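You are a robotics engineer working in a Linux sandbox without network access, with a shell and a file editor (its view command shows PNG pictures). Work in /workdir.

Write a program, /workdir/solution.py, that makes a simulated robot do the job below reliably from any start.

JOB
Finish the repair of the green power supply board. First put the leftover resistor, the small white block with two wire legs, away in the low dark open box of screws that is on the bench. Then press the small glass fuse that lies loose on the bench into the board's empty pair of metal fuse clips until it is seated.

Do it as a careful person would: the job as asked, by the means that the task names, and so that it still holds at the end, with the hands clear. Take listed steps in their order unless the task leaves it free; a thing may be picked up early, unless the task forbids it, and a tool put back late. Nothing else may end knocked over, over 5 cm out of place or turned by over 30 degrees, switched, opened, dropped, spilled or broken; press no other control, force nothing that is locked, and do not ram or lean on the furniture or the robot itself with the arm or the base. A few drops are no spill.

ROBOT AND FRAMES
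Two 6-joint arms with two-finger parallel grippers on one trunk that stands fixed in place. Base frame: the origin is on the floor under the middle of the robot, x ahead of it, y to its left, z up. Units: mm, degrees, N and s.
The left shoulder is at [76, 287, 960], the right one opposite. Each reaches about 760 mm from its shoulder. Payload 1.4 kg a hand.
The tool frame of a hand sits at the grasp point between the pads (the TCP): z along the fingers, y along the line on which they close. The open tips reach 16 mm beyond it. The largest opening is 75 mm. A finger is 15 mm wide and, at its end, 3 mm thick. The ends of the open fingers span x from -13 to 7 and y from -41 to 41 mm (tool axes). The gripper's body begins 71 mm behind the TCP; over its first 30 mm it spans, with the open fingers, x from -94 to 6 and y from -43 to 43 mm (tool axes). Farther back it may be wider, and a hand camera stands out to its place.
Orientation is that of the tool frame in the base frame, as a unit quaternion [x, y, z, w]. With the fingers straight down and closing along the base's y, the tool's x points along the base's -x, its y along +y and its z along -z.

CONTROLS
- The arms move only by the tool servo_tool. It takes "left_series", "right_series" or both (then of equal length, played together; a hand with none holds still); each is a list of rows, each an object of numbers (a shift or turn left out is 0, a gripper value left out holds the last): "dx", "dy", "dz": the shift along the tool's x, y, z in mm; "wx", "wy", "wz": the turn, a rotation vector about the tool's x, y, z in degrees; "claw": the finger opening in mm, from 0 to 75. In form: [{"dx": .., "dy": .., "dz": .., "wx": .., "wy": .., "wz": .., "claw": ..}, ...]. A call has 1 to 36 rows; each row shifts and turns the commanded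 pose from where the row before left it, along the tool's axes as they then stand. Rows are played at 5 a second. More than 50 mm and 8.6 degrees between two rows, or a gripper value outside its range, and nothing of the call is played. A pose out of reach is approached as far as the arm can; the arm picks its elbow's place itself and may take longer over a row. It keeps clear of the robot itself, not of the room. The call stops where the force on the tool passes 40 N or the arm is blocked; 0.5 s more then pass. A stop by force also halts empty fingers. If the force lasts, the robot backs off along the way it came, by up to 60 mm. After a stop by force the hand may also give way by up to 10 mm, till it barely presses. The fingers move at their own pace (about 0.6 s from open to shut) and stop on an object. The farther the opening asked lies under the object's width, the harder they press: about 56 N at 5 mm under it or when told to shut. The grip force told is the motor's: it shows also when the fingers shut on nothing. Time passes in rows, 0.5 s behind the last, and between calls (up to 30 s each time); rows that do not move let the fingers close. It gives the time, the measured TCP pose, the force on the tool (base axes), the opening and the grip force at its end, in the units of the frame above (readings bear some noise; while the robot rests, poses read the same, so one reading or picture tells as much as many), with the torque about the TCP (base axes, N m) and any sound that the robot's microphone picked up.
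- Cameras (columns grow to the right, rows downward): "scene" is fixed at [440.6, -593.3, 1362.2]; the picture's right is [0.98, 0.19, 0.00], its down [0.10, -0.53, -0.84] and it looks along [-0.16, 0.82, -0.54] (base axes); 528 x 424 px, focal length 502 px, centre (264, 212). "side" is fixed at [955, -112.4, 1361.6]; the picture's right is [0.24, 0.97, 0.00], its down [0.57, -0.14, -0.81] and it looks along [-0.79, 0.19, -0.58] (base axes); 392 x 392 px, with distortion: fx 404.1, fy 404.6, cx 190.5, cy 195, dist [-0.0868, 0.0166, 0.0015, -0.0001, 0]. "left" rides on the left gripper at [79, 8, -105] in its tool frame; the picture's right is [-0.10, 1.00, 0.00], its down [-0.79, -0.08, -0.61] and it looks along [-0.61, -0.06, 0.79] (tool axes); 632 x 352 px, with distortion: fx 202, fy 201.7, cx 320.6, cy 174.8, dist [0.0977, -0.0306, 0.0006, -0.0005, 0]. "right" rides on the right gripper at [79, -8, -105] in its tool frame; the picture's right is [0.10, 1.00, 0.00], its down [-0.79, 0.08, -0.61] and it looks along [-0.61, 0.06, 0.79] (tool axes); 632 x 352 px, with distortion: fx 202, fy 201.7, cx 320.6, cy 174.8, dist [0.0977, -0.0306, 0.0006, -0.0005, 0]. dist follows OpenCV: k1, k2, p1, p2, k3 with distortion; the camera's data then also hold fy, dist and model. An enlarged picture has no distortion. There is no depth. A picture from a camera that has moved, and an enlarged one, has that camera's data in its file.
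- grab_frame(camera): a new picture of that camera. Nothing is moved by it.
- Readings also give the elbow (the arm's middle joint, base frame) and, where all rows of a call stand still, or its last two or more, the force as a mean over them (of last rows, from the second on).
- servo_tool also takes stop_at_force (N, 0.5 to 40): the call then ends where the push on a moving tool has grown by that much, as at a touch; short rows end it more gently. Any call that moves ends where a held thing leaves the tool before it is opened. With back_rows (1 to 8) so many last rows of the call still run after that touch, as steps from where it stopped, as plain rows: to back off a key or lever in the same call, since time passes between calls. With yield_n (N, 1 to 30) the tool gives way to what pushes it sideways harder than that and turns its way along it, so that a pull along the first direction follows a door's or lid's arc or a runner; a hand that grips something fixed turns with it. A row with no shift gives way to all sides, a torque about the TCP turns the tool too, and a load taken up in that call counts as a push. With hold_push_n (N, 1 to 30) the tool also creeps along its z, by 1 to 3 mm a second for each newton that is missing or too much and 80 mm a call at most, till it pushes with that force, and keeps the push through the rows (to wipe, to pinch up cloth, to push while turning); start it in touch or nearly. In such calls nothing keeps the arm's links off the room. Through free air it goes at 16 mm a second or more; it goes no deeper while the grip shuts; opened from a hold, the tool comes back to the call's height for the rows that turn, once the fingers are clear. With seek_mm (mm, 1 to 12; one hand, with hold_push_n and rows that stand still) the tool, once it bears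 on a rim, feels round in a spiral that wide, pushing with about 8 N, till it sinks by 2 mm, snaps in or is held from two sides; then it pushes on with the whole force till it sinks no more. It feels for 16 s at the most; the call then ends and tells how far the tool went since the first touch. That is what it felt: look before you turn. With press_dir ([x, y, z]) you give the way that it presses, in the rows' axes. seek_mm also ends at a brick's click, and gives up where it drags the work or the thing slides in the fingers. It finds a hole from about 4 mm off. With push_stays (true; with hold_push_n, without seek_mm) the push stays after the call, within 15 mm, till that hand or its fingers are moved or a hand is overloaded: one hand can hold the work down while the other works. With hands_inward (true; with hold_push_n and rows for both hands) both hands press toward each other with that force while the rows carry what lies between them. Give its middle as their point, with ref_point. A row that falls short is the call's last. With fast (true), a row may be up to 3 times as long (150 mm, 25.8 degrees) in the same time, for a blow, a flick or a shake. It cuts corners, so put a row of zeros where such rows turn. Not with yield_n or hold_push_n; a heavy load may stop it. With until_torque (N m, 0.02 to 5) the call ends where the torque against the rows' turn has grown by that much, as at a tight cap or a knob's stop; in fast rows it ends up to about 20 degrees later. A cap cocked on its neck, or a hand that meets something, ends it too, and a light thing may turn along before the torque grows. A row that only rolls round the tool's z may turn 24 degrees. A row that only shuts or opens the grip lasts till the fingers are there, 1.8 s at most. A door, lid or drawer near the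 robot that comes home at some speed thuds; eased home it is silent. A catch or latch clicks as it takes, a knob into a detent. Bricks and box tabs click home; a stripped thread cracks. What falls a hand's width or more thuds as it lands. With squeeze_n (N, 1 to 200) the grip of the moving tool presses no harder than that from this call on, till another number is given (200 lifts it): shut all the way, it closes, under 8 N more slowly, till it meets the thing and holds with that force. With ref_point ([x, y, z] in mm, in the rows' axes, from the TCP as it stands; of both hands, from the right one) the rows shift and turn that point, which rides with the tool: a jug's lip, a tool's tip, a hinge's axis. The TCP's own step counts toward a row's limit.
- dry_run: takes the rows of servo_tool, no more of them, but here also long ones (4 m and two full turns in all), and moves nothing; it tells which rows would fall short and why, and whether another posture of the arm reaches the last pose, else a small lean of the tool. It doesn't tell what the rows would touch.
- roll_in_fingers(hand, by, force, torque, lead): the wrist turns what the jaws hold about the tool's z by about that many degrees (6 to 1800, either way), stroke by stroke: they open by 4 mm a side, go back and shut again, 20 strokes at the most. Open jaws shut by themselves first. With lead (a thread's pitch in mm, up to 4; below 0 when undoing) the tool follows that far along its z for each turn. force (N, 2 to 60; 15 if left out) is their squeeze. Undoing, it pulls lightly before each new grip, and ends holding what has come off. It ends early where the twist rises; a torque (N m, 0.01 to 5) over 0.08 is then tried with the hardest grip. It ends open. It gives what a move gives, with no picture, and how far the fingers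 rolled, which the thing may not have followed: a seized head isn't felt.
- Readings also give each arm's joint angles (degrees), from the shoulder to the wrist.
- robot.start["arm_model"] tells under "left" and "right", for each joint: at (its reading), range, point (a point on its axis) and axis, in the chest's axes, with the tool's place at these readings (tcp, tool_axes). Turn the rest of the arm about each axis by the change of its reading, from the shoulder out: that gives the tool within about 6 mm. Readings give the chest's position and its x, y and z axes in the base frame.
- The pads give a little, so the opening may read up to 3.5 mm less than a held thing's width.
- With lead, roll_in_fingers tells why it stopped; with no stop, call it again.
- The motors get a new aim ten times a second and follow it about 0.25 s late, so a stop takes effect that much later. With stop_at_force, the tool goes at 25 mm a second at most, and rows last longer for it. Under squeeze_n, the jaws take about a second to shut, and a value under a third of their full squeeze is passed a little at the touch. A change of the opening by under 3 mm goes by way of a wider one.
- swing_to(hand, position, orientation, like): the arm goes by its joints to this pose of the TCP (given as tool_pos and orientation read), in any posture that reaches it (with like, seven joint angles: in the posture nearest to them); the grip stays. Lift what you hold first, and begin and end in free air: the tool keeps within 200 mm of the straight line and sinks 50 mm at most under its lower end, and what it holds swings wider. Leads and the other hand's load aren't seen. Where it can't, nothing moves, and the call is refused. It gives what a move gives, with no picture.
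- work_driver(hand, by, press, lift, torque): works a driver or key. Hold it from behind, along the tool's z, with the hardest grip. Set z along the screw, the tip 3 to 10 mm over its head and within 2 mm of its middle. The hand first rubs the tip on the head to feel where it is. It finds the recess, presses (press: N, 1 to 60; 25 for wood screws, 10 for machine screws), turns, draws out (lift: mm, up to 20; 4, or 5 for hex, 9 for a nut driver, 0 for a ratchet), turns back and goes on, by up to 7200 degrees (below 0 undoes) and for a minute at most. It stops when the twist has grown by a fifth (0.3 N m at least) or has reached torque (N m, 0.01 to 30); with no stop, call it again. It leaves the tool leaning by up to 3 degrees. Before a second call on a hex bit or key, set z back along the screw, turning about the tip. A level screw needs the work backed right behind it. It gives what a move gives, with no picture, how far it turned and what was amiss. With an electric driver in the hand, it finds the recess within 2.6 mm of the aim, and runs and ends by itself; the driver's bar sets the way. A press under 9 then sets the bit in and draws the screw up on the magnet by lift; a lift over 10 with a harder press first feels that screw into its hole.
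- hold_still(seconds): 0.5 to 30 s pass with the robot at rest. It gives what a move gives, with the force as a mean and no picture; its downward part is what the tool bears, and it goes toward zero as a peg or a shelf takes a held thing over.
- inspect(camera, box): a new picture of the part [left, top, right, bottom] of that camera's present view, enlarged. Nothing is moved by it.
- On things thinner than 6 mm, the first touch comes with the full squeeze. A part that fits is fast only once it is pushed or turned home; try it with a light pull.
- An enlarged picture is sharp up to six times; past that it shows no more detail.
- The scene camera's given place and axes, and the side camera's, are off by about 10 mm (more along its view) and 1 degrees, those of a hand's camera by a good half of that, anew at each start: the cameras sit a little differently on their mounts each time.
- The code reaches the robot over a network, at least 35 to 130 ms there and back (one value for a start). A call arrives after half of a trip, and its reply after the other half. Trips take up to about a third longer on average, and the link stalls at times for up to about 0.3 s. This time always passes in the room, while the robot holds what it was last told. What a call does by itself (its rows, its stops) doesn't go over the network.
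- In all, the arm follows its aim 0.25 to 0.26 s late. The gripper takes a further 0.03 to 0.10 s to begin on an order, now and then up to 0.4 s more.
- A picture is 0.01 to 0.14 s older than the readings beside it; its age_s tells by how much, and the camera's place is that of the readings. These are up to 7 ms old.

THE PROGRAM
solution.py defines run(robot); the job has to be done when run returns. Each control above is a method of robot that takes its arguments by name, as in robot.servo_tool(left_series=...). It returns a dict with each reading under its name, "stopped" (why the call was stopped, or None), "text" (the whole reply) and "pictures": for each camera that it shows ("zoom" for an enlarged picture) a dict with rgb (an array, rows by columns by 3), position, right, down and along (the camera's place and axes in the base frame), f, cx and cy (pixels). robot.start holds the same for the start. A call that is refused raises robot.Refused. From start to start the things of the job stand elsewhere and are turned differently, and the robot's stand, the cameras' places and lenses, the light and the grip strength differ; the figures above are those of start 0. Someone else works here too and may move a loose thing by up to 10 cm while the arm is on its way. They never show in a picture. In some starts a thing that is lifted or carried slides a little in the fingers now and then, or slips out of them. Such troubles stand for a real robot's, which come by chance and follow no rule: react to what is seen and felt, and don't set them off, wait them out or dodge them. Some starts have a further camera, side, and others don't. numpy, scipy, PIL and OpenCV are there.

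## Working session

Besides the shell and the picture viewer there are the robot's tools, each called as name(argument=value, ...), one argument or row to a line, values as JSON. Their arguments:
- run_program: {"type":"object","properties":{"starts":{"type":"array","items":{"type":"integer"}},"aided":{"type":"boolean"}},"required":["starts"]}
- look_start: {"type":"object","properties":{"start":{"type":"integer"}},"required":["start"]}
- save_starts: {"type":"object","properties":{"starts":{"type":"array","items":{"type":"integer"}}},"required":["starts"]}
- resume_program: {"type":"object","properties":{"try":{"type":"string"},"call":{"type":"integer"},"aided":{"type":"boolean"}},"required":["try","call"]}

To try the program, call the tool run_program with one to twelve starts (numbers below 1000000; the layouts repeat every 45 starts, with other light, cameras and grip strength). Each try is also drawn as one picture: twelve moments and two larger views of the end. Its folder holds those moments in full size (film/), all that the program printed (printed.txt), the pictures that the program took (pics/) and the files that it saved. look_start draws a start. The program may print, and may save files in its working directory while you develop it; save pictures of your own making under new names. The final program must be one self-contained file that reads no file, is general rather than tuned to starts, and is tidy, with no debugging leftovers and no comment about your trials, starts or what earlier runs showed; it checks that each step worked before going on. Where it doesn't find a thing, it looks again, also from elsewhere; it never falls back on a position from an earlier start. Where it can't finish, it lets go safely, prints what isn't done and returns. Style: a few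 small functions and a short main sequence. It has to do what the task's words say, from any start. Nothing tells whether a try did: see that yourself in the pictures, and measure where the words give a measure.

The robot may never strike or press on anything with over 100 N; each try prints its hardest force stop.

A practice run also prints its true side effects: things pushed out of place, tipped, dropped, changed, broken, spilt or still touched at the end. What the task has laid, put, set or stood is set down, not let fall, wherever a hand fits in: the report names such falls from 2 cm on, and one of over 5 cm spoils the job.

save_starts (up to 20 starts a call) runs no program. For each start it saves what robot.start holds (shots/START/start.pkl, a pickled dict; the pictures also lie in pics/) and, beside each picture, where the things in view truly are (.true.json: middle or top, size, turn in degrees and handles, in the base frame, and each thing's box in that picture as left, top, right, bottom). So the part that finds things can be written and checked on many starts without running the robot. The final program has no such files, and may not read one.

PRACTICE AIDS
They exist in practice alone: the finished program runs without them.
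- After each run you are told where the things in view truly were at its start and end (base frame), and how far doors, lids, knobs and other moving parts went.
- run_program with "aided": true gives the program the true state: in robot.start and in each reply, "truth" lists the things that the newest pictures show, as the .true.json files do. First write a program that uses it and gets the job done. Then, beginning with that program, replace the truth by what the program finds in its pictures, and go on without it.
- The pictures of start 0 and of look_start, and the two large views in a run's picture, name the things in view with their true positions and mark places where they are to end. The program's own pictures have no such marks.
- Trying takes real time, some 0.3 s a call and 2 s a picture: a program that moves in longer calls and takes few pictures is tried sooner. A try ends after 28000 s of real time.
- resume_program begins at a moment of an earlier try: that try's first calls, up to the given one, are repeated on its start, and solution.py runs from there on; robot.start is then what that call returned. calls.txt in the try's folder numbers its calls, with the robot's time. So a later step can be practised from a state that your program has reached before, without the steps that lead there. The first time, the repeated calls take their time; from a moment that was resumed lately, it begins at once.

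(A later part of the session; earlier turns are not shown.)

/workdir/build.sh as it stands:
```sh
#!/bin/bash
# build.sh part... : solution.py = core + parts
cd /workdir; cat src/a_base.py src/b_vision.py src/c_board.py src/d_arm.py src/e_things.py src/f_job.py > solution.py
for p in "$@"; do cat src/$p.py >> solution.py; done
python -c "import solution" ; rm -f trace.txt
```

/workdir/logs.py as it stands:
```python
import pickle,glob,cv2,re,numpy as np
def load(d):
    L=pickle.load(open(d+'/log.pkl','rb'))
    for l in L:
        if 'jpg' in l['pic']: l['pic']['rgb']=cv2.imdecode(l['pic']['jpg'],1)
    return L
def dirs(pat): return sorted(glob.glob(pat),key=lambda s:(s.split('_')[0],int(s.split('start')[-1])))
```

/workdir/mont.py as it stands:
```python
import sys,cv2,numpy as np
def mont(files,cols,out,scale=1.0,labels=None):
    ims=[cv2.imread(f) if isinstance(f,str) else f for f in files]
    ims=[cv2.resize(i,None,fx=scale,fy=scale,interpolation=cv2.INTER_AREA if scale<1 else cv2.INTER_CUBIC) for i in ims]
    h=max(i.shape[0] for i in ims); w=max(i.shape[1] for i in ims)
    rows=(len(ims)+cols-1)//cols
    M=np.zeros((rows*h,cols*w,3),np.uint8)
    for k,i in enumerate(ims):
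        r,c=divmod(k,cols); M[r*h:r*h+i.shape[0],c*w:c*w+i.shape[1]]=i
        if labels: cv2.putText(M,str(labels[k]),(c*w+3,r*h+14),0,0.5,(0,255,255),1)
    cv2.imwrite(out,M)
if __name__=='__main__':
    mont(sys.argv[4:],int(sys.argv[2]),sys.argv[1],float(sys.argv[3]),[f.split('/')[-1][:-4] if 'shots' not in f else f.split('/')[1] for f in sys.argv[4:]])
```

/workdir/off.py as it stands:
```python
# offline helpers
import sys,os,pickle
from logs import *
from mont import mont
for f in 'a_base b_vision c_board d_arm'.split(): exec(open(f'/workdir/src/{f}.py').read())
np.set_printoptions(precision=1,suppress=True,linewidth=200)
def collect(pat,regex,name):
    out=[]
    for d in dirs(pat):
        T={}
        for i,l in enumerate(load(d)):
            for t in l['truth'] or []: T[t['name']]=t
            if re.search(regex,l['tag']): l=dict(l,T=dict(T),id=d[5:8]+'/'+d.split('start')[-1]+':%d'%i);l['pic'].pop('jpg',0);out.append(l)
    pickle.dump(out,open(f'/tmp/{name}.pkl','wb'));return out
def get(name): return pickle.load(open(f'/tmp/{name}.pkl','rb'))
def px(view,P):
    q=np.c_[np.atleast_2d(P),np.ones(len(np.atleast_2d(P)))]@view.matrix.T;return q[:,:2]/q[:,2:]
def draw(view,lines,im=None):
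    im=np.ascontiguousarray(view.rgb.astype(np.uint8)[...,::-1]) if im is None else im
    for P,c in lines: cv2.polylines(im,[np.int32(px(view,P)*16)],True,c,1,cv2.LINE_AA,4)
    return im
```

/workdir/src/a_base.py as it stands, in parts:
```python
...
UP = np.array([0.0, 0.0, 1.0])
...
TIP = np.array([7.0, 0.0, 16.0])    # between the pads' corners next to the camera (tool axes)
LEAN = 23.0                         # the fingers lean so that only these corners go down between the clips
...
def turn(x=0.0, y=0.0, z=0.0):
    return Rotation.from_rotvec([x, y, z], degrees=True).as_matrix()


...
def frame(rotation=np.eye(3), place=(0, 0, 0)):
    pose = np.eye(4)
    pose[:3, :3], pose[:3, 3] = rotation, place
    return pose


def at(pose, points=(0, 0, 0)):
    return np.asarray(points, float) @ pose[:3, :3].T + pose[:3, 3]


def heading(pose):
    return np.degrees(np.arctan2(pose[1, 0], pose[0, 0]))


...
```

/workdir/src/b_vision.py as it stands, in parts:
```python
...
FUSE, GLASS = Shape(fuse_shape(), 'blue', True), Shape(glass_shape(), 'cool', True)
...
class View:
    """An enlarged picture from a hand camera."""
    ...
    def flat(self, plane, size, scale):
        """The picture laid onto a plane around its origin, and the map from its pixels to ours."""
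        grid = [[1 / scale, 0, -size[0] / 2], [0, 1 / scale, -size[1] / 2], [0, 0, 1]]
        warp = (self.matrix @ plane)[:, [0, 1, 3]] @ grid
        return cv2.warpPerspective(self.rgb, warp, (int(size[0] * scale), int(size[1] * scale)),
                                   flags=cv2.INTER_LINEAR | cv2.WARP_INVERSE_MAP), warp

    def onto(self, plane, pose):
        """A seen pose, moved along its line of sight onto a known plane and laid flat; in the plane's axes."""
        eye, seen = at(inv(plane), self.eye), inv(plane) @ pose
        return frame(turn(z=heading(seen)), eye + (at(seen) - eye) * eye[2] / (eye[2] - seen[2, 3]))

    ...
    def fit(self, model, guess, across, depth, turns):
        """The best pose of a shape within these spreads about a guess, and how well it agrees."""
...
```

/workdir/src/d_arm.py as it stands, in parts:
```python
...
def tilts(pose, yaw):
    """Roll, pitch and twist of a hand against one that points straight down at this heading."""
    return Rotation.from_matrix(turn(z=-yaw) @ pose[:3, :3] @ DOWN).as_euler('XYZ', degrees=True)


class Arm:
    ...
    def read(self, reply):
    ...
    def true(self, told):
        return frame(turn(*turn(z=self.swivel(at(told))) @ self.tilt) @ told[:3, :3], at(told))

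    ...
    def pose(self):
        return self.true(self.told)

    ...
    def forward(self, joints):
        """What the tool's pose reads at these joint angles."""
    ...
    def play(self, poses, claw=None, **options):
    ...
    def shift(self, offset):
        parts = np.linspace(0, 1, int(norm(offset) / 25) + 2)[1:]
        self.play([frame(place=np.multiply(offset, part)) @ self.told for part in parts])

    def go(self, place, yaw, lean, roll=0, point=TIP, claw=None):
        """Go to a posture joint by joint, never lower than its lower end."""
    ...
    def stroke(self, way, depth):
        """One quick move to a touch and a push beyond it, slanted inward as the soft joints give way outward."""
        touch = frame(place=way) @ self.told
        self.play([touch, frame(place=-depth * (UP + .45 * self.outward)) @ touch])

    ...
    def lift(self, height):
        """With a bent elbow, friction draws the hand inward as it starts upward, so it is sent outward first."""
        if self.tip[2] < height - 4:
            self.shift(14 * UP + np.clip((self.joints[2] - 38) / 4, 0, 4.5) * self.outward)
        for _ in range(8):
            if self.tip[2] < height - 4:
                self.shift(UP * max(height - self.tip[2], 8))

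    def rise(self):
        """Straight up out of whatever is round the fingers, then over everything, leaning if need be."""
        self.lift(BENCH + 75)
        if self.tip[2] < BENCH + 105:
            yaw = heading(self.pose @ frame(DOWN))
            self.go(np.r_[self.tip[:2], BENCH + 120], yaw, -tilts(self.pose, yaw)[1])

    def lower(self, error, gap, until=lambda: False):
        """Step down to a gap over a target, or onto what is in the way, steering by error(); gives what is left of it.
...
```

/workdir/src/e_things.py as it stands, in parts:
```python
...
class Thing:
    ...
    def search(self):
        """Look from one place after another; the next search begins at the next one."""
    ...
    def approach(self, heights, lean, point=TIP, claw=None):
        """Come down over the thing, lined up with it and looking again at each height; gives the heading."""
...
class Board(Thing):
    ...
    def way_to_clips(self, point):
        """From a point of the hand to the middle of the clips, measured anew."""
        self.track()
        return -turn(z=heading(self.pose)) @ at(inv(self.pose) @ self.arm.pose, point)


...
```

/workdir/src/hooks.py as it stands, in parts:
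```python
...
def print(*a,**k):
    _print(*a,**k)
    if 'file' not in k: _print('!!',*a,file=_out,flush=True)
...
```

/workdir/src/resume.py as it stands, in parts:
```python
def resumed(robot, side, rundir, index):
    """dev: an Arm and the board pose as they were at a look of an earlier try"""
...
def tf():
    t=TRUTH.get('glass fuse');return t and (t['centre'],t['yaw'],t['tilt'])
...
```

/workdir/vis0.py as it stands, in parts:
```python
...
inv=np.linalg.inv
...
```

```bash
cd /workdir; cat > rel2.py <<'E'
import glob,re,sys,numpy as np
from logs import dirs
for d in dirs('runs/0[0-3]*_start*'):
    try: T=open(d+'/trace.txt').read().split('\n')
    except: continue
    for k in [i for i,t in enumerate(T) if re.search('heard.*(snap|pop)',t)]:
        tr=[t for t in T[:k] if "' fuse'" in t and "'board'" in t]
        if not tr: print(d,T[k][:150]);continue
        g=lambda t,n:re.search(r"\('%s', \[([^]]*)\], ([-\d.]+), (\d+)"%n,t).groups()
        try: b,f=g(tr[-1],'board'),g(tr[-1],' fuse')
        except: print(d,'?');continue
        y=np.radians(float(b[1]));dv=np.array(eval(f[0]))-eval(b[0])
        R=np.array([[np.cos(y),np.sin(y)],[-np.sin(y),np.cos(y)]])
        tl=[t for t in T[:k] if 'tilts' in t] or ['tip']
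        Fs=[re.search(r' F \[([^]]*)\]',t).group(1).split()[2] for t in T[:k+1] if ' F [' in t][-3:]
        print(d[5:],T[k].split()[2][-14:],'tilt',f[2],'x %.1f'%((R@dv[:2])[0]-14.1),re.sub(' +',' ',tl[-1][tl[-1].index('tip'):][:46]),Fs,T[k][T[k].index('heard'):][:20])
E
python rel2.py; grep -n "look 9[5-9]\|look 10[0-8]" runs/036_start1/trace.txt | sed 's/.*look \([0-9]*\).*fuse/\1/'
```

```text
runs/019_start0   play t67.5 r 1 d [ 0.1 -0.4 -3. ] got [ 0.1  0.2 -2.9] tip [496.3 -44.  826.2] F [2.7 1.4 3.1] w 0.9 None   heard: snap
runs/019_start0   play t104.5 r 1 d [0. 0. 4.] got [-1.2 -0.7  4.3] tip [493.2 -49.4 827.9] F [-3.8 -1.5 -1.8] w 4.1 None   heard: pop
020_start0 me.lower.shift tilt 0 x 1.1 tip [ 1.6 -0.8 11.1] tilts [ 0.4 -17.2 -0.3] ['0.9', '1.3', '4.6'] heard: snap
020_start3 ess_home.press tilt 0 x -0.3 tip [-0. -0.5 9. ] tilts [ 2. -26.1 0.4] ['0.', '0.2', '5.1'] heard: snap stops so
021_start4 ess_home.press tilt 0 x 2.4 tip [-0.2 -0.8 7.6] tilts [ -1.8 -16.9 0.2] ['1.1', '0.6', '6.5'] heard: snap
021_start5 me.lower.shift tilt 0 x -0.8 tip [ 1.6 0.7 11.9] tilts [ -3.9 -20.5 0.5] ['1.1', '2.5', '3.3'] heard: snap
021_start8 me.lower.shift tilt 0 x -0.9 tip [ 0.9 -0.7 9.9] tilts [ 4.2 -23.1 0.5] ['1.3', '-0.3', '2.'] heard: snap
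021_start9 ess_home.press tilt 1 x 1.0 tip [-0.1 -0.3 7.7] tilts [ -2.2 -20.8 -0.3] ['2.1', '2.', '5.4'] heard: snap
026_start2 me.lower.shift tilt 0 x -0.3 tip [0.8 0.5 9.6] tilts [ -0.1 -23.1 -0.2] ['2.4', '1.9', '4.8'] heard: snap
032_start6 me.lower.shift tilt 0 x 0.3 tip [-0. -2.2 8.9] tilts [ 4.8 -28.7 -0.6] ['-0.8', '1.5', '3.2'] heard: snap
032_start7 me.lower.shift tilt 0 x 1.0 tip [-1.6 -1.3 10.4] tilts [ -7.5 -25.6 0.5] ['-0.3', '1.3', '2.7'] heard: snap
032_start11 me.lower.shift tilt 0 x -0.8 tip [ 2.5 -0.6 8.5] tilts [ 1.9 -23.4 0.4] ['2.5', '1.5', '4.8'] heard: snap
032_start12 me.lower.shift tilt 0 x 0.1 tip [-2.5 0.7 8.1] tilts [ -9.6 -29.9 0.4] ['0.4', '1.', '2.8'] heard: snap
035_start2 ess_home.shift tilt 0 x 1.1 tip [-2.2 -0.5 12.2] tilts [ -0.7 -21.9 0.1] ['-0.2', '1.4', '5.3'] heard: snap
035_start3 ess_home.shift tilt 0 x 0.6 tip [ 2.9 -0.2 10. ] tilts [ 1.2 -24.1 -0.2] ['-1.6', '0.6', '5.1'] heard: snap
035_start4 ess_home.shift tilt 0 x 1.5 tip [-2.8 -0.3 12.5] tilts [ -0.8 -23.4 -0. ] ['1.3', '2.4', '7.6'] heard: snap
035_start23 ess_home.shift tilt 0 x -0.2 tip [-1.3 -0.3 12.6] tilts [ -5. -32.5 0.1] ['-0.5', '0.4', '3.6'] heard: snap
035_start25 ess_home.shift tilt 0 x 1.4 tip [-2. 1.5 9.6] tilts [ -9.9 -33.3 0.6] ['-0.2', '-0.7', '4.6'] heard: snap
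035_start28 me.lower.shift tilt 0 x 1.0 tip [ 2.3 4.1 26.8] tilts [ 0. -25.1 -0.4] ['-1.4', '0.7', '-0.1'] heard: snap
035_start34 ess_home.shift tilt 0 x 0.9 tip [-1.5 -0.2 12.7] tilts [-14.8 -29.5 0.5] ['-0.1', '0.', '4.2'] heard: snap
036_start13 ss_home.stroke tilt 0 x 1.7 tip [ 2.4 1.3 11.7] tilts [ -0.9 -21.9 -0. ] ['2.2', '2.5', '12.'] heard: snap
036_start14 ss_home.stroke tilt 0 x 0.3 tip [-3.3 -1. 11.5] tilts [ 1.5 -24. 0.3] ['3.3', '1.4', '11.9'] heard: snap
036_start15 ss_home.stroke tilt 0 x -0.2 tip [-2.5 -1. 12.3] tilts [ -1.6 -22.5 -0.1] ['0.7', '1.6', '6.6'] heard: snap
036_start17 ss_home.stroke tilt 0 x 1.5 tip [ 1.7 -0.3 12.9] tilts [ -0. -22. -0.2] ['1.5', '-0.2', '4.2'] heard: snap
036_start18 ss_home.stroke tilt 0 x -0.2 tip [ 1.6 -0.8 12.3] tilts [ -0.5 -23.6 -0.1] ['1.3', '1.9', '9.3'] heard: snap
036_start19 ss_home.stroke tilt 0 x -0.8 tip [-2.5 -0.6 10.5] tilts [ -0.4 -22.3 -0.1] ['0.3', '1.1', '5.9'] heard: snap
036_start20 ss_home.stroke tilt 0 x 0.6 tip [ 2.8 -0.1 10.4] tilts [ -0.9 -22.7 -0.4] ['1.7', '0.3', '4.9'] heard: snap
036_start21 me.lower.shift tilt 0 x 0.7 tip [ 1. -2.5 13.8] tilts [ 1.1 -22.5 -0.3] ['-0.2', '1.1', '3.7'] heard: snap
036_start22 ss_home.stroke tilt 0 x 1.1 tip [ 3.1 -0.1 10.2] tilts [ 0.2 -23.6 -0.5] ['1.', '0.3', '10.1'] heard: snap
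036_start24 ss_home.stroke tilt 0 x 0.5 tip [ 2.4 0.3 11.2] tilts [ -0.1 -22.9 -0.3] ['0.9', '0.8', '6.8'] heard: snap
95', [634.0, -33.0, 834.0], -124.0, 14)]
96', [630.0, -35.0, 823.0], -124.0, 13)]
97', [631.0, -35.0, 823.0], -124.0, 13)]
98', [631.0, -35.0, 824.0], -124.0, 14)]
99', [632.0, -34.0, 821.0], -124.0, 14)]
100', [631.0, -35.0, 819.0], -124.0, 0)]
101', [631.0, -35.0, 819.0], -124.0, 0)]
102', [631.0, -35.0, 819.0], -124.0, 0)]
103', [631.0, -35.0, 819.0], -124.0, 0)]
104', [631.0, -35.0, 819.0], -124.0, 0)]
105', [631.0, -35.0, 819.0], -124.0, 0)]
106', [632.0, -33.0, 819.0], -124.0, 2)]
107', [632.0, -34.0, 819.0], -124.0, 0)]
108', [632.0, -34.0, 819.0], -124.0, 0)]
```

```bash
cd /workdir; grep -c heard runs/036_start1/trace.txt; grep -n "heard" runs/036_start1/trace.txt | cut -c1-200; grep -n "press_home" runs/036_start19/trace.txt | head -3 | cut -c1-150;  grep -B1 -A3 "^[0-9]* 15[6-9]" runs/036_start19/calls.txt | head -20; grep -B12 -A6 "heard: snap" runs/035_start28/trace.txt | cut -c1-170 | sed 's/\[(.istor.*supply//'
```

```text
0
318:  look 93 seat_fuse.press_home_r [536.  -98.2 815.1] 6 [('istor', [548.0, 221.0, 787.0], 124.0, 0), ('crews', [543.0, 229.0, 806.0], 124.0, 0), ('
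319:t155.8 r seat_fuse.press_home.grip d [0. 0. 0.] got [-0.7  0.4 -0.5] tip [535.4 -97.2 847.8] F [-1.7  0.1 -1.3] w 0.6   
320:  look 94 press_home.lower.track_r [539.6 -76.5 815.1] 2.2 [('istor', [548.0, 221.0, 787.0], 124.0, 0), ('crews', [543.0, 229.0, 806.0], 124.0, 0)
210 155.9 s inspect
211 156.9 s servo_tool
212 157.1 s inspect
213 158.2 s servo_tool
214 158.2 s inspect
215 159.3 s servo_tool
216 159.4 s inspect
217 160.4 s servo_tool
218 160.5 s inspect
219 161.6 s servo_tool
  look 99 lay_in_clips.lower.track_r [594.8 -74.5 818.6] 2.2 [('istor', [470.0, 195.0, 787.0], -97.0, 0), ('crews', [471.0, 197.0, 806.0], -95.0, 0), ('board', [584.0, -5
   #99 BOARD 15 [591.4 -96.7 818.3] yaw -9.3 tip [-2.3  0.8  6. ] tilts [ -0.5 -24.7  -0.5] fuse [0.2 0.9 8.3] [-0.5  1.5]
t137.7 r lay_in_clips.lower.shift d [-0.2 -0.5 -3. ] got [ 0.6 -1.2 -2.2] tip [589.8 -96.6 822.1] F [12.3  4.9  2.2] w 4.2   
  look 100 lay_in_clips.lower.track_r [594.9 -75.  818.3] 2.2 [('istor', [470.0, 195.0, 787.0], -97.0, 0), ('crews', [471.0, 197.0, 806.0], -95.0, 0), ('board', [584.0, -
   #100 BOARD 15 [591.7 -96.9 818.1] yaw -9.3 tip [-2.3  0.3  3.8] tilts [ -0.5 -24.7  -0.5] fuse [0.1 0.4 6.1] [-0.5  1.6]
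t139.4 r seat_fuse.lay_in_clips.grip d [0. 0. 0.] got [-0.2 -0.2 -2.1] tip [589.3 -96.4 819.8] F [3.3 1.8 0.3] w 15.2   
t140.1 r lay_in_clips.lift.shift d [ 4.2  1.6 14. ] got [ 7.   2.6 20.6] tip [596.7 -93.6 840.5] F [-14.5  -6.4  -1.5] w 15.2   
t140.9 r lay_in_clips.lift.shift d [0. 0. 8.] got [0.1 0.  6.7] tip [596.6 -93.7 847.2] F [-10.2  -4.1  -1.4] w 15.2   
  look 101 seat_fuse.press_home_r [591.7 -96.9 818.1] 6 [('istor', [470.0, 195.0, 787.0], -97.0, 0), ('crews', [471.0, 197.0, 806.0], -95.0, 0), ('board', [584.0, -54.0, 
t142.9 r seat_fuse.press_home.grip d [0. 0. 0.] got [-0.3 -0.1 -1.8] tip [595.9 -93.9 845.2] F [ 1.4 -0.4  0.7] w 0.0   
  look 102 press_home.lower.track_r [595.3 -75.2 818.1] 2.2 [('istor', [470.0, 195.0, 787.0], -97.0, 0), ('crews', [471.0, 197.0, 806.0], -95.0, 0), ('board', [584.0, -54
   #102 BOARD 22 [592.8 -97.8 818.3] yaw -9.3 tip [ 2.3  4.1 26.8] tilts [  0.  -25.1  -0.4]
t143.8 r press_home.lower.shift d [-3.3 -1.9 -3.4] got [ -6.3  -2.8 -15.5] tip [589.  -97.1 829.5] F [10.3  3.8 -0.1] w 0.0   heard: snap
  look 103 press_home.lower.track_r [596.3 -76.1 818.3] 2.2 [('istor', [470.0, 195.0, 787.0], -97.0, 0), ('crews', [471.0, 197.0, 806.0], -95.0, 0), ('board', [584.0, -54
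   #103 BOARD 20 [592.3 -98.2 819. ] yaw -9.4 tip [-3.7  0.3 10.3] tilts [ -0.7 -23.9  -0.3]
t144.7 r press_home.lift.shift d [ 4.2  1.6 14. ] got [11.3  5.  33.1] tip [600.8 -91.8 862.5] F [-11.   -4.1  -0.4] w 0.0   
  look 104 seat_fuse.press_home.track_r [595.9 -76.5 819. ] 2.2 [('istor', [470.0, 195.0, 787.0], -97.0, 0), ('crews', [471.0, 197.0, 806.0], -95.0, 0), ('board', [584.0,
   #104 BOARD 23 [594.8 -97.  821. ] yaw -9.3 tip [ 2.6  4.2 36.8] tilts [  0.2 -25.3  -0.4]
  look 105 seat_fuse.press_home_r [594.8 -97.  821. ] 6 [('istor', [470.0, 195.0, 787.0], -97.0, 0), ('crews', [471.0, 197.0, 806.0], -95.0, 0), ('board', [584.0, -54.0, 
```

```bash
cd /workdir; cat > src/x8.py <<'E'

def _run(robot):
    A,B=resumed(robot,'right','036_start19',94)
    def show(k):
        try: m=B.way_to_clips(TIP)
        except Trouble: m=0
        rel=inv(B.pose)@A.pose
        print(k,at(rel,TIP),tilts(rel,0),A.F,tf(),A.snapped);return m
    yaw=heading(B.pose)
    for lean in (42,35):
        A.lift(B.pose[2,3]+50)
        A.go(at(B.pose)+50*UP,yaw,lean)
        miss=A.lower(lambda:B.way_to_clips(TIP)-turn(z=yaw)@(1,0,0),12,until=lambda:A.snapped);show(lean)
        if not A.snapped:
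            A.stroke(miss*(.6,.6,1)+7*UP,16);show(1)
            A.shift(12*(UP+.45*A.outward))
        if A.snapped: break
    A.lift(B.pose[2,3]+50);show(2)
E
./build.sh hooks resume x8
```

```text
(no output)
```

resume_program(
  try="036_start19",
  call=210,
  aided=true,
)

```text
start 19: the program ran to its end; ended at 175 s after 32 calls; force stops 0; side effects: none; picture: runs/044_start19/film.png
truly, at the start (base frame, mm): power resistor middle [389.0, 166.0, 784.0], turned -150.0 degrees; box of wood screws middle [543.0, 229.0, 806.0], turned 124.0 degrees; power supply board middle [527.0, -53.0, 813.0], turned -8.0 degrees; glass fuse middle [440.0, -180.0, 783.0], turned -90.0 degrees; fan rotor middle [528.0, -47.0, 797.0], turned to -0.0 degrees (shut 0.0, open 360.0); board wire middle [608.0, -123.0, 792.0]; board wire middle [614.0, -115.0, 792.0]
truly, at the end (base frame, mm): power resistor middle [548.0, 221.0, 787.0], turned 124.0 degrees; box of wood screws middle [543.0, 229.0, 806.0], turned 124.0 degrees; power supply board middle [530.0, -53.0, 813.0], turned -6.0 degrees; glass fuse middle [539.0, -98.0, 819.0], turned 174.0 degrees; fan rotor middle [530.0, -47.0, 797.0], turned to -0.0 degrees (shut 0.0, open 360.0); board wire middle [611.0, -120.0, 792.0]; board wire middle [616.0, -112.0, 792.0]; air gun hose middle [727.0, -106.0, 811.0]; iron cord middle [752.0, -211.0, 788.0]; air heat knob middle [816.0, 36.0, 848.0], turned to 0.0 degrees (shut 0.0, open 270.0); air flow knob middle [834.0, -11.0, 848.0], turned to 135.0 degrees (shut 0.0, open 270.0); iron heat knob middle [851.0, -58.0, 848.0], turned to 0.0 degrees (shut 0.0, open 270.0); air switch middle [836.0, 11.0, 809.0], turned to -12.0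 degrees (shut -12.0, open 12.0); iron switch middle [850.0, -26.0, 809.0], turned to -12.0 degrees (shut -12.0, open 12.0); right bench drawer middle [531.0, -375.0, 666.0], slid to 0.0 (shut 0.0, open 300.0); charging plug middle [719.0, -398.0, 784.0], turned -165.0 degrees
truly, parts that move: fan rotor turns from 0 (shut) to 360 (open) degrees: -0 at the start, -0 to -0 on the way, -0 at the end; right bench drawer slides from 0 (shut) to 300 (open) mm: 0 at the start, 0 to 0 on the way, 0 at the end; left bench drawer slides from 0 (shut) to 300 (open) mm: 0 at the start, 0 to 0 on the way, 0 at the end; air heat knob turns from 0 (shut) to 270 (open) degrees: 0 at the start, 0 to 0 on the way, 0 at the end; air flow knob turns from 0 (shut) to 270 (open) degrees: 135 at the start, 135 to 135 on the way, 135 at the end; iron heat knob turns from 0 (shut) to 270 (open) degrees: 0 at the start, 0 to 0 on the way, 0 at the end; alcohol spray bottle trigger turns from 0 (shut) to 20 (open) degrees: -0 at the start, -0 to -0 on the way, -0 at the end; air switch turns from -12 (shut) to 12 (open) degrees: -12 at the start, -12 to -12 on the way, -12 at the end
42 [-1.4  0.   9.3] [ -0.1 -41.4   0.7] [-1.4 -1.6  1.6] ([534.0, -99.0, 819.0], 172.0, 0) False
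1 [0.1 1.1 7.6] [ -1.7 -44.7  -2.8] [2.7 3.  6.5] ([539.0, -98.0, 819.0], 173.0, 1) True
2 [-6.1  0.1 48.9] [ -3.  -40.5  -1.9] [ 0.6  0.5 -4.2] ([539.0, -98.0, 819.0], 174.0, 0) True
```

```bash
cd /workdir; cat > rel3.py <<'E'
import glob,re,sys,numpy as np
from logs import dirs
g=lambda t,n:re.search(r"\('%s', \[([^]]*)\], ([-\d.]+), (\d+)"%n,t).groups()
def rel(t):
    b,f=g(t,'board'),g(t,' fuse');y=np.radians(float(b[1]));dv=np.array(eval(f[0]))-eval(b[0])
    R=np.array([[np.cos(y),np.sin(y)],[-np.sin(y),np.cos(y)]])
    return '(%.1f %.1f z%d yaw%d t%s)'%(*(R@dv[:2]-(14.1,-43.9)),eval(f[0])[2],(float(f[1])-float(b[1])+90)%180-90,f[2])
for pat in sys.argv[1:]:
  for d in dirs(pat):
    T=open(d+'/trace.txt').read().split('\n');has=lambda t:"' fuse'" in t and "'board'" in t
    k=[i for i,t in enumerate(T) if 'lay_in_clips.grip' in t]
    if not k: continue
    s=[i for i,t in enumerate(T) if 'heard: snap' in t]
    a=[t for t in T[:k[0]] if has(t)][-1];b=[t for t in T[k[0]:] if has(t)][0]
    f=np.array(eval(g(b,' fuse')[0]))
    print(d[5:],'dist %.0f'%np.linalg.norm(f[:2]),'held',rel(a),'laid',rel(b),'under load',rel([t for t in T[s[0]:] if has(t)][0]) if s else '')
E
python rel3.py 'runs/032_*' 'runs/035_*' 'runs/036_*'
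```

```text
032_start1 dist 632 held (0.5 0.4 z821 yaw2 t17) laid (0.5 0.4 z819 yaw0 t0) under load 
032_start4 dist 484 held (4.3 0.6 z821 yaw0 t0) laid (4.3 0.6 z819 yaw0 t10) under load 
032_start6 dist 485 held (-0.9 0.9 z822 yaw0 t6) laid (0.3 0.2 z819 yaw0 t0) under load (0.3 0.2 z819 yaw0 t0)
032_start7 dist 509 held (1.0 1.1 z822 yaw0 t8) laid (1.0 1.1 z819 yaw0 t0) under load (0.6 0.2 z819 yaw0 t0)
032_start11 dist 345 held (-0.8 0.9 z821 yaw0 t1) laid (-0.8 0.9 z819 yaw0 t0) under load (-0.0 0.3 z819 yaw0 t1)
032_start12 dist 575 held (0.2 0.5 z821 yaw1 t10) laid (0.1 -0.5 z819 yaw0 t0) under load (0.2 0.5 z819 yaw0 t0)
032_start34 dist 554 held (-1.9 -1.7 z824 yaw1 t61) laid (-0.3 -0.0 z819 yaw0 t90) under load 
035_start1 dist 633 held (1.1 -0.4 z821 yaw1 t14) laid (1.9 0.2 z819 yaw1 t0) under load 
035_start2 dist 521 held (1.1 0.2 z822 yaw1 t5) laid (1.1 0.2 z819 yaw0 t0) under load (1.1 0.2 z819 yaw0 t0)
035_start3 dist 456 held (1.1 -0.1 z822 yaw0 t4) laid (0.6 0.7 z819 yaw1 t0) under load (0.6 0.7 z819 yaw1 t1)
035_start4 dist 481 held (1.1 0.4 z822 yaw1 t1) laid (1.5 -0.5 z819 yaw1 t0) under load (1.5 -0.5 z819 yaw1 t1)
035_start23 dist 562 held (0.8 -0.2 z822 yaw1 t5) laid (-0.2 -0.4 z819 yaw0 t0) under load (-0.2 -0.4 z819 yaw0 t0)
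035_start25 dist 600 held (2.4 0.3 z821 yaw1 t12) laid (1.4 0.3 z819 yaw0 t0) under load (1.4 0.3 z819 yaw1 t1)
035_start28 dist 600 held (1.0 -0.3 z821 yaw-1 t2) laid (1.0 -0.3 z819 yaw0 t0) under load (0.0 -0.4 z819 yaw0 t0)
035_start34 dist 556 held (0.9 0.6 z822 yaw2 t14) laid (0.9 0.6 z819 yaw0 t0) under load (0.9 0.6 z819 yaw0 t0)
036_start1 dist 632 held (1.9 0.2 z821 yaw1 t14) laid (0.5 0.4 z819 yaw1 t0) under load 
036_start13 dist 421 held (0.7 0.2 z822 yaw0 t1) laid (1.7 0.2 z819 yaw0 t0) under load (0.7 0.2 z819 yaw1 t2)
036_start14 dist 427 held (0.3 0.2 z821 yaw1 t2) laid (0.3 0.2 z819 yaw0 t0) under load (0.3 0.2 z819 yaw1 t1)
036_start15 dist 483 held (-0.2 -0.4 z822 yaw0 t2) laid (-0.2 -0.4 z819 yaw0 t0) under load (-0.2 -0.4 z819 yaw0 t0)
036_start16 dist 443 held (-1.8 -0.5 z822 yaw-1 t3) laid (-1.1 0.7 z819 yaw0 t45) under load 
036_start17 dist 479 held (1.5 -0.2 z822 yaw0 t0) laid (1.5 -0.2 z819 yaw1 t0) under load (0.2 -0.7 z819 yaw1 t1)
036_start18 dist 449 held (-0.2 -0.4 z822 yaw-1 t2) laid (-0.2 -0.4 z819 yaw0 t0) under load (-0.2 -0.4 z819 yaw0 t1)
036_start19 dist 543 held (-0.8 -0.7 z822 yaw0 t1) laid (-0.8 -0.7 z819 yaw0 t0) under load (-0.8 -0.7 z819 yaw0 t1)
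036_start20 dist 447 held (0.6 0.1 z821 yaw0 t0) laid (0.6 0.1 z819 yaw0 t0) under load (0.6 0.1 z819 yaw0 t1)
036_start21 dist 497 held (-0.6 0.9 z822 yaw0 t3) laid (0.7 0.3 z819 yaw0 t0) under load (-0.2 -0.0 z819 yaw0 t0)
036_start22 dist 447 held (0.3 0.4 z823 yaw0 t4) laid (1.1 -0.2 z819 yaw0 t0) under load (-0.3 -0.3 z819 yaw0 t1)
036_start24 dist 457 held (-1.7 -0.0 z822 yaw0 t2) laid (0.5 0.5 z819 yaw0 t0) under load (-0.7 -0.2 z819 yaw-1 t1)
```

```bash
cd /workdir; tail -3 runs/038_start1/calls.txt; cat > src/x8.py <<'E'

def _run(robot):
    A,B=resumed(robot,'right','036_start1',105)
    def show(k):
        try: m=B.way_to_clips(TIP)
        except Trouble: m=0
        rel=inv(B.pose)@A.pose
        print(k,at(rel,TIP),tilts(rel,0),A.F,tf(),A.snapped);return m
    A.rise();B.search();yaw=B.approach((85,50),LEAN);show(0)
    for depth in (16,24):
        miss=A.lower(lambda:B.way_to_clips(TIP)-turn(z=yaw)@(-1.5,0,0),13,until=lambda:A.snapped);show(depth)
        if not A.snapped:
            A.stroke(miss*(.6,.6,1)+7*UP,depth);show(1)
            A.shift(.7*depth*(UP+.45*A.outward))
        A.lift(B.pose[2,3]+40);show(2)
        if A.snapped: break
E
./build.sh hooks resume x8
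```

```text
258 179.5 s servo_tool
259 180.3 s servo_tool
260 181.1 s servo_tool
```

resume_program(
  try="038_start1",
  call=260,
  aided=true,
)

```text
start 1: the program ran to its end; ended at 219 s after 64 calls; force stops 0; side effects: none; picture: runs/045_start1/film.png
truly, at the start (base frame, mm): power resistor middle [424.0, 61.0, 784.0], turned 142.0 degrees; box of wood screws middle [579.0, 188.0, 806.0], turned -82.0 degrees; power supply board middle [587.0, -22.0, 813.0], turned 55.0 degrees; glass fuse middle [490.0, -180.0, 783.0], turned -90.0 degrees; fan rotor middle [582.0, -18.0, 797.0], turned to -0.0 degrees (shut 0.0, open 360.0)
truly, at the end (base frame, mm): box of wood screws middle [579.0, 188.0, 806.0], turned -82.0 degrees; power supply board middle [565.0, -32.0, 813.0], turned 41.0 degrees; glass fuse middle [608.0, -54.0, 819.0], turned -139.0 degrees; fan rotor middle [561.0, -28.0, 797.0], turned to 0.4 degrees (shut 0.0, open 360.0); board wire middle [676.0, -10.0, 791.0]; board wire middle [673.0, 0.0, 791.0]; air gun hose middle [777.0, -106.0, 811.0]; iron cord middle [802.0, -211.0, 788.0]; air heat knob middle [866.0, 36.0, 848.0], turned to 0.0 degrees (shut 0.0, open 270.0); air flow knob middle [884.0, -11.0, 848.0], turned to 135.0 degrees (shut 0.0, open 270.0); air switch middle [886.0, 11.0, 809.0], turned to -12.0 degrees (shut -12.0, open 12.0); iron heat knob middle [901.0, -58.0, 848.0], turned to 0.0 degrees (shut 0.0, open 270.0); iron switch middle [900.0, -26.0, 809.0], turned to -12.0 degrees (shut -12.0, open 12.0); right bench drawer middle [581.0, -375.0, 666.0], slid to 0.0 (shut 0.0, open 300.0); alcohol spray bottle trigger middle [949.0, -200.0, 960.0], turned to -0.0 degrees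 (shut 0.0, open 20.0); hot air gun middle [1000.0, -87.0, 896.0], turned 21.0 degrees
truly, parts that move: fan rotor turns from 0 (shut) to 360 (open) degrees: -0 at the start, -0 to 0.4 on the way, 0.4 at the end; air heat knob turns from 0 (shut) to 270 (open) degrees: 0 at the start, 0 to 0 on the way, 0 at the end; air flow knob turns from 0 (shut) to 270 (open) degrees: 135 at the start, 135 to 135 on the way, 135 at the end; air switch turns from -12 (shut) to 12 (open) degrees: -12 at the start, -12 to -12 on the way, -12 at the end; iron switch turns from -12 (shut) to 12 (open) degrees: -12 at the start, -12 to -12 on the way, -12 at the end; iron heat knob turns from 0 (shut) to 270 (open) degrees: 0 at the start, 0 to 0 on the way, 0 at the end; right bench drawer slides from 0 (shut) to 300 (open) mm: 0 at the start, 0 to 0 on the way, 0 at the end; alcohol spray bottle trigger turns from 0 (shut) to 20 (open) degrees: -0 at the start, -0 to -0 on the way, -0 at the end
0 [ 0.2 -2.2 51.8] [ -2.4 -33.4   0. ] [-12.1  -5.1  -1.6] ([605.0, -56.0, 819.0], -139.0, 0) False
16 [ 3.   0.6 11.2] [ -2.2 -33.4   0.1] [5.4 2.1 1.8] ([605.0, -56.0, 819.0], -139.0, 0) False
1 [4.1 0.4 7.2] [ -2.9 -35.7  -0. ] [3.2 1.2 5.5] ([607.0, -55.0, 819.0], -139.0, 1) False
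2 [ 5.   0.4 41. ] [ -2.  -33.6   0.2] [-13.2  -5.6  -1.3] ([607.0, -55.0, 819.0], -139.0, 0) False
24 [ 1.1 -0.6  9.2] [ -2.  -32.9   0.1] [7.3 2.4 0.6] ([607.0, -55.0, 819.0], -139.0, 0) False
1 [ 3.2 -1.2  6.5] [ -3.  -36.1  -0.1] [7.8 3.4 5.7] ([608.0, -53.0, 819.0], -139.0, 10) False
2 [ 4.2 -1.5 39.4] [ -2.1 -33.6   0.1] [-10.7  -4.9  -0.6] ([608.0, -54.0, 819.0], -139.0, 11) False
```

```bash
cd /workdir; ls shots/1 shots/1/pics; python - <<'E'
import json,glob
for n in (0,1,2,12,23,34):
    for f in sorted(glob.glob(f'shots/{n}/pics/*.true.json')):
        d=json.load(open(f));d=d if isinstance(d,list) else d.get('things',d)
        x=[t for t in d if 'fuse' in t['name']]
        if x: print(n,x);break
E
grep -n "' fuse'" runs/036_start1/trace.txt | sed "s/\(.*look [0-9]* [^ ]*\).*' fuse'/\1/" | awk '{k=$5$6$7$8$9; if(k!=p)print; p=k}' | cut -c1-120; cat poly.py | head -30
```

```text
shots/1:
pics
start.pkl

shots/1/pics:
000_left.json
000_left.png
000_left.true.json
000_right.json
000_right.png
000_right.true.json
000_scene.json
000_scene.png
000_scene.true.json
000_side.json
000_side.png
000_side.true.json
0 [{'name': 'glass fuse', 'centre': [440.0, -180.0, 783.0], 'size': [20.0, 5.0, 5.0], 'yaw': -90.0, 'tilt': 0, 'foot_top_z': [780.0, 785.0]}]
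1 [{'name': 'glass fuse', 'centre': [490.0, -180.0, 783.0], 'size': [20.0, 5.0, 5.0], 'yaw': -90.0, 'tilt': 0, 'foot_top_z': [780.0, 785.0]}]
2 [{'name': 'glass fuse', 'centre': [390.0, -130.0, 783.0], 'size': [20.0, 5.0, 5.0], 'yaw': -90.0, 'tilt': 0, 'foot_top_z': [780.0, 785.0]}]
3:  look 0 calibrate_l, [490.0, -180.0, 783.0], -90.0, 0)]
299:  look 83 lay_in_clips.approach.track_r, [638.0, -54.0, 918.0], -124.0, 16)]
302:  look 84 lay_in_clips.approach.track_r, [631.0, -32.0, 867.0], -123.0, 14)]
307:  look 86 lay_in_clips.lower.track_r, [631.0, -32.0, 859.0], -123.0, 14)]
310:  look 87 lay_in_clips.lower.track_r, [631.0, -32.0, 858.0], -123.0, 14)]
313:  look 88 lay_in_clips.lower.track_r, [629.0, -33.0, 847.0], -123.0, 14)]
316:  look 89 lay_in_clips.lower.track_r, [629.0, -33.0, 845.0], -124.0, 14)]
319:  look 90 lay_in_clips.lower.track_r, [629.0, -34.0, 843.0], -124.0, 14)]
322:  look 91 lay_in_clips.lower.track_r, [630.0, -34.0, 838.0], -124.0, 13)]
329:  look 94 lay_in_clips.lower.track_r, [631.0, -34.0, 836.0], -124.0, 13)]
332:  look 95 lay_in_clips.lower.track_r, [634.0, -33.0, 834.0], -124.0, 14)]
335:  look 96 lay_in_clips.lower.track_r, [630.0, -35.0, 823.0], -124.0, 13)]
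338:  look 97 lay_in_clips.lower.track_r, [631.0, -35.0, 823.0], -124.0, 13)]
341:  look 98 lay_in_clips.lower.track_r, [631.0, -35.0, 824.0], -124.0, 14)]
344:  look 99 lay_in_clips.lower.track_r, [632.0, -34.0, 821.0], -124.0, 14)]
349:  look 100 seat_fuse.press_home_r, [631.0, -35.0, 819.0], -124.0, 0)]
366:  look 106 seat_fuse.press_home.track_r, [632.0, -33.0, 819.0], -124.0, 2)]
371:  look 107 seat_fuse.press_home.track_r, [632.0, -34.0, 819.0], -124.0, 0)]
404:  look 119 seat_fuse.press_home.track_r, [632.0, -33.0, 819.0], -125.0, 27)]
410:  look 120 seat_fuse.press_home.track_r, [630.0, -36.0, 819.0], -124.0, 45)]
443:  look 132 seat_fuse.press_home.track_r, [631.0, -35.0, 819.0], -125.0, 47)]
449:  look 133 seat_fuse.press_home.track_r, [630.0, -37.0, 819.0], -125.0, 45)]
exec(open('off.py').read())
from scipy.ndimage import map_coordinates
from scipy.optimize import minimize
for d in dirs('runs/02[017]_*'):
    L=load(d);I=[l for l in L if l['tag'].startswith('seat_fuse.measure_held')]
    if not I: continue
    l=I[0];v=View(l['pic'],l['camera']);g=l['pose']@l['held']
    p,m=v.fit(GLASS,g,5,0,(0,6,2));p=frame(g[:3,:3],at(p))
    # near end face plane
    s=np.sign(at(inv(p),v.eye)[0]);sh=np.log(v.rgb[...,1]+8)
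    A=np.radians(np.arange(0,360,2.));r=np.arange(1.9,3.4,.02)
    def edge(c):
        P=np.stack(np.broadcast_arrays(s*10.,c[0]+r[None]*np.cos(A)[:,None],c[1]+r[None]*np.sin(A)[:,None]),-1)
        q=px(v,at(p,P.reshape(-1,3)));I=map_coordinates(sh,q.T[::-1],order=3).reshape(len(A),-1)
        G=np.abs(np.gradient(I,axis=1))**3;return (G*r).sum(1)/G.sum(1),G.sum(1)
    c=np.zeros(2)
    for k in range(6):
        e,w=edge(c);c+=2*np.array([(e*np.cos(A)).mean(),(e*np.sin(A)).mean()])
    low=np.c_[[f(k*A) for k in range(5) for f in (np.cos,np.sin)]].T;e=e-low@np.linalg.lstsq(low,e,rcond=None)[0];e=e.clip(-.07,.07)
    H={n:(e*np.exp(-1j*n*A)).mean()*2 for n in range(8,30)}
    best=sorted(H,key=lambda n:-abs(H[n]))[:2]
    print(d[5:],'tilt',[t['tilt'] for t in l['truth'] if 'fuse' in t['name']],'%.2f'%m,[(n,round(abs(H[n]),3),round(-np.angle(H[n],deg=True)/n,1)) for n in best])
```

```bash
cd /workdir; grep -n "!! 0" -B3 runs/045_start1/trace.txt | cut -c1-140; sed -n 261,285p runs/045_start1/calls.txt | tr '\n' ';'; cat > src/x8.py <<'E'

def bend(A,force,K=np.array([80,80,80,10,10,10.])):
    here=A.forward(A.joints)
    lev=np.array([(at(A.forward(A.joints+s),TIP)-at(here,TIP))[2] for s in np.eye(6)])*.0573   # m/rad
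    dq=-np.degrees(force*lev/K)
    return dq,A.told@inv(here)@A.forward(A.joints+dq)
def _run(robot):
    A,B=resumed(robot,'right','045_start1',4)
    def show(k):
        try: m=B.way_to_clips(TIP)
        except Trouble: m=0
        rel=inv(B.pose)@A.pose
        print(k,at(rel,TIP),tilts(rel,0),A.F,tf(),A.snapped);return m
    yaw=heading(B.pose);show(0)
    A.go(at(B.pose)+45*UP,yaw,34,3)
    miss=A.lower(lambda:B.way_to_clips(TIP)-turn(z=yaw)@(1,0,0),11,until=lambda:A.snapped);show(1)
    touch=frame(place=miss*(.6,.6,1)+7*UP)@A.told
    A.play([touch,frame(place=-10*(UP+.65*A.outward))@touch]);show(2)
    for k in range(5):
        if A.snapped: break
        A.play([bend(A,2)[1]]);show(3+k)
E
./build.sh hooks resume x8
```

```text
15-   #3 BOARD 24 [602.7 -55.4 811.6] yaw 37.0 tip [ 0.3 -2.2 52. ] tilts [ -2.3 -33.4   0.1]
16-  look 4 show.track_r [589.4 -37.9 812.1] 2.2 [('crews', [579.0, 188.0, 806.0], -82.0, 0), ('board', [565.0, -32.0, 813.0], 41.0, 0), (' 
17-   #4 BOARD 23 [602.9 -55.3 812.1] yaw 37.1 tip [ 0.2 -2.2 51.8] tilts [ -2.4 -33.4   0. ]
18:!! 0 [ 0.2 -2.2 51.8] [ -2.4 -33.4   0. ] [-12.1  -5.1  -1.6] ([605.0, -56.0, 819.0], -139.0, 0) False
261 181.8 s servo_tool;262 182.6 s servo_tool;263 183.4 s servo_tool;264 184.1 s servo_tool;265 184.9 s servo_tool;266 185.9 s servo_tool;267 188.0 s servo_tool;268 188.0 s inspect;269 188.1 s inspect;270 191.0 s servo_tool;271 191.1 s inspect;272 192.4 s servo_tool;273 192.5 s inspect;274 192.7 s inspect;275 193.0 s inspect;276 193.9 s servo_tool;277 194.0 s inspect;278 194.9 s servo_tool;279 195.0 s inspect;280 195.9 s servo_tool;281 196.0 s inspect;282 197.0 s servo_tool;283 197.1 s inspect;284 198.0 s servo_tool;285 198.1 s inspect;
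```

resume_program(
  try="045_start1",
  call=274,
  aided=true,
)

```text
start 1: the program ran to its end; ended at 210 s after 35 calls; force stops 0; side effects: fuse is still touched; picture: runs/046_start1/film.png
truly, at the start (base frame, mm): power resistor middle [424.0, 61.0, 784.0], turned 142.0 degrees; box of wood screws middle [579.0, 188.0, 806.0], turned -82.0 degrees; power supply board middle [587.0, -22.0, 813.0], turned 55.0 degrees; glass fuse middle [490.0, -180.0, 783.0], turned -90.0 degrees; fan rotor middle [582.0, -18.0, 797.0], turned to -0.0 degrees (shut 0.0, open 360.0)
truly, at the end (base frame, mm): box of wood screws middle [579.0, 188.0, 806.0], turned -82.0 degrees; power supply board middle [565.0, -32.0, 813.0], turned 41.0 degrees; glass fuse middle [607.0, -55.0, 819.0], turned -139.0 degrees; fan rotor middle [561.0, -28.0, 797.0], turned to 0.4 degrees (shut 0.0, open 360.0); board wire middle [676.0, -10.0, 791.0]; board wire middle [673.0, 0.0, 791.0]; air gun hose middle [777.0, -106.0, 811.0]; iron cord middle [802.0, -211.0, 788.0]; air heat knob middle [866.0, 36.0, 848.0], turned to 0.0 degrees (shut 0.0, open 270.0); air flow knob middle [884.0, -11.0, 848.0], turned to 135.0 degrees (shut 0.0, open 270.0); air switch middle [886.0, 11.0, 809.0], turned to -12.0 degrees (shut -12.0, open 12.0); iron heat knob middle [901.0, -58.0, 848.0], turned to 0.0 degrees (shut 0.0, open 270.0); iron switch middle [900.0, -26.0, 809.0], turned to -12.0 degrees (shut -12.0, open 12.0); right bench drawer middle [581.0, -375.0, 666.0], slid to 0.0 (shut 0.0, open 300.0); test probe middle [941.0, 133.0, 787.0], turned 11.0 degrees; hot air gun middle [1000.0, -87.0, 896.0], turned 21.0 degrees
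truly, parts that move: fan rotor turns from 0 (shut) to 360 (open) degrees: -0 at the start, -0 to 0.4 on the way, 0.4 at the end; air heat knob turns from 0 (shut) to 270 (open) degrees: 0 at the start, 0 to 0 on the way, 0 at the end; air flow knob turns from 0 (shut) to 270 (open) degrees: 135 at the start, 135 to 135 on the way, 135 at the end; air switch turns from -12 (shut) to 12 (open) degrees: -12 at the start, -12 to -12 on the way, -12 at the end; iron heat knob turns from 0 (shut) to 270 (open) degrees: 0 at the start, 0 to 0 on the way, 0 at the end; iron switch turns from -12 (shut) to 12 (open) degrees: -12 at the start, -12 to -12 on the way, -12 at the end; right bench drawer slides from 0 (shut) to 300 (open) mm: 0 at the start, 0 to 0 on the way, 0 at the end; alcohol spray bottle trigger turns from 0 (shut) to 20 (open) degrees: -0 at the start, -0 to -0 on the way, -0 at the end
0 [ 0.2 -2.1 51.8] [ -2.3 -33.4   0.1] [-4.7 -1.9 -0.5] ([605.0, -56.0, 819.0], -139.0, 0) False
1 [ 0.8 -0.9  7.5] [  1.8 -34.2   0.2] [11.2  4.3  3.6] ([606.0, -56.0, 819.0], -139.0, 3) False
2 [ 1.5 -1.1  7.3] [  1.5 -36.1   0.4] [9.7 4.2 4.7] ([606.0, -55.0, 819.0], -139.0, 3) False
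3 [ 1.7 -1.1  7.2] [  1.5 -36.2   0.4] [-4.  -0.6  4.1] ([606.0, -55.0, 819.0], -139.0, 3) False
4 [ 1.8 -1.1  7. ] [  1.7 -36.8   0.5] [7.1 3.  7.5] ([606.0, -55.0, 819.0], -139.0, 3) False
5 [ 1.8 -1.1  7. ] [  1.6 -36.7   0.5] [4.7 1.8 9.4] ([606.0, -55.0, 819.0], -139.0, 2) False
6 [ 2.1 -1.1  6.8] [  1.7 -37.    0.6] [ 0.2  0.4 10.2] ([607.0, -55.0, 819.0], -139.0, 3) False
7 [ 2.2 -1.1  6.7] [  1.5 -37.5   0.6] [ 0.2  0.6 11.9] ([607.0, -55.0, 819.0], -139.0, 3) False
```

```bash
cd /workdir; cat > fx.py <<'E'
exec(open('off.py').read())
ims=[]
def one(d,i):
    L=load(d);l=L[i] if isinstance(i,int) else None
    if l is None: i=[k for k,l in enumerate(L) if l['tag'].endswith('press_home_r')][int(i)];l=L[i]
    v=View(l['pic'],l['camera'])
    near=[k for k in (i,i+1,i-1) if k<len(L) and L[k]['fits'] and L[k]['fits'][-1][0]=='BOARD']
    k=min(near,key=lambda k:norm(at(L[k]['camera'])-at(l['camera'])));b=L[k]['fits'][-1][3]
    pl=b@frame(place=(0,0,4.6));p,m=v.fit(GLASS,pl,5,0,(0,4,4));q=at(v.onto(pl,p))
    im,_=v.flat(pl,(36,16),10);im=np.ascontiguousarray(im[::-1,:,::-1].astype(np.uint8))
    cv2.putText(im,'%s %.1f %.1f m%.2f d%.1f'%(d[5:].replace('_start','/'),q[0],q[1],m,norm(at(L[k]['camera'])-at(l['camera']))),(3,14),0,.5,(0,255,255));ims.append(im)
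for a in (('045_start1',1),('045_start1',2),('045_start1',3),('036_start1',55)): one('runs/'+a[0],a[1])
for n in (13,14,15,17,18,19,20,21,22,24): one(f'runs/036_start{n}','0')
for n in (23,25,34,2,4,28): one(f'runs/035_start{n}','0')
cv2.imwrite('v/a.png',np.vstack([np.hstack(ims[k:k+4]) for k in range(0,20,4)]))
E
python fx.py
```

```text
(no output)
```

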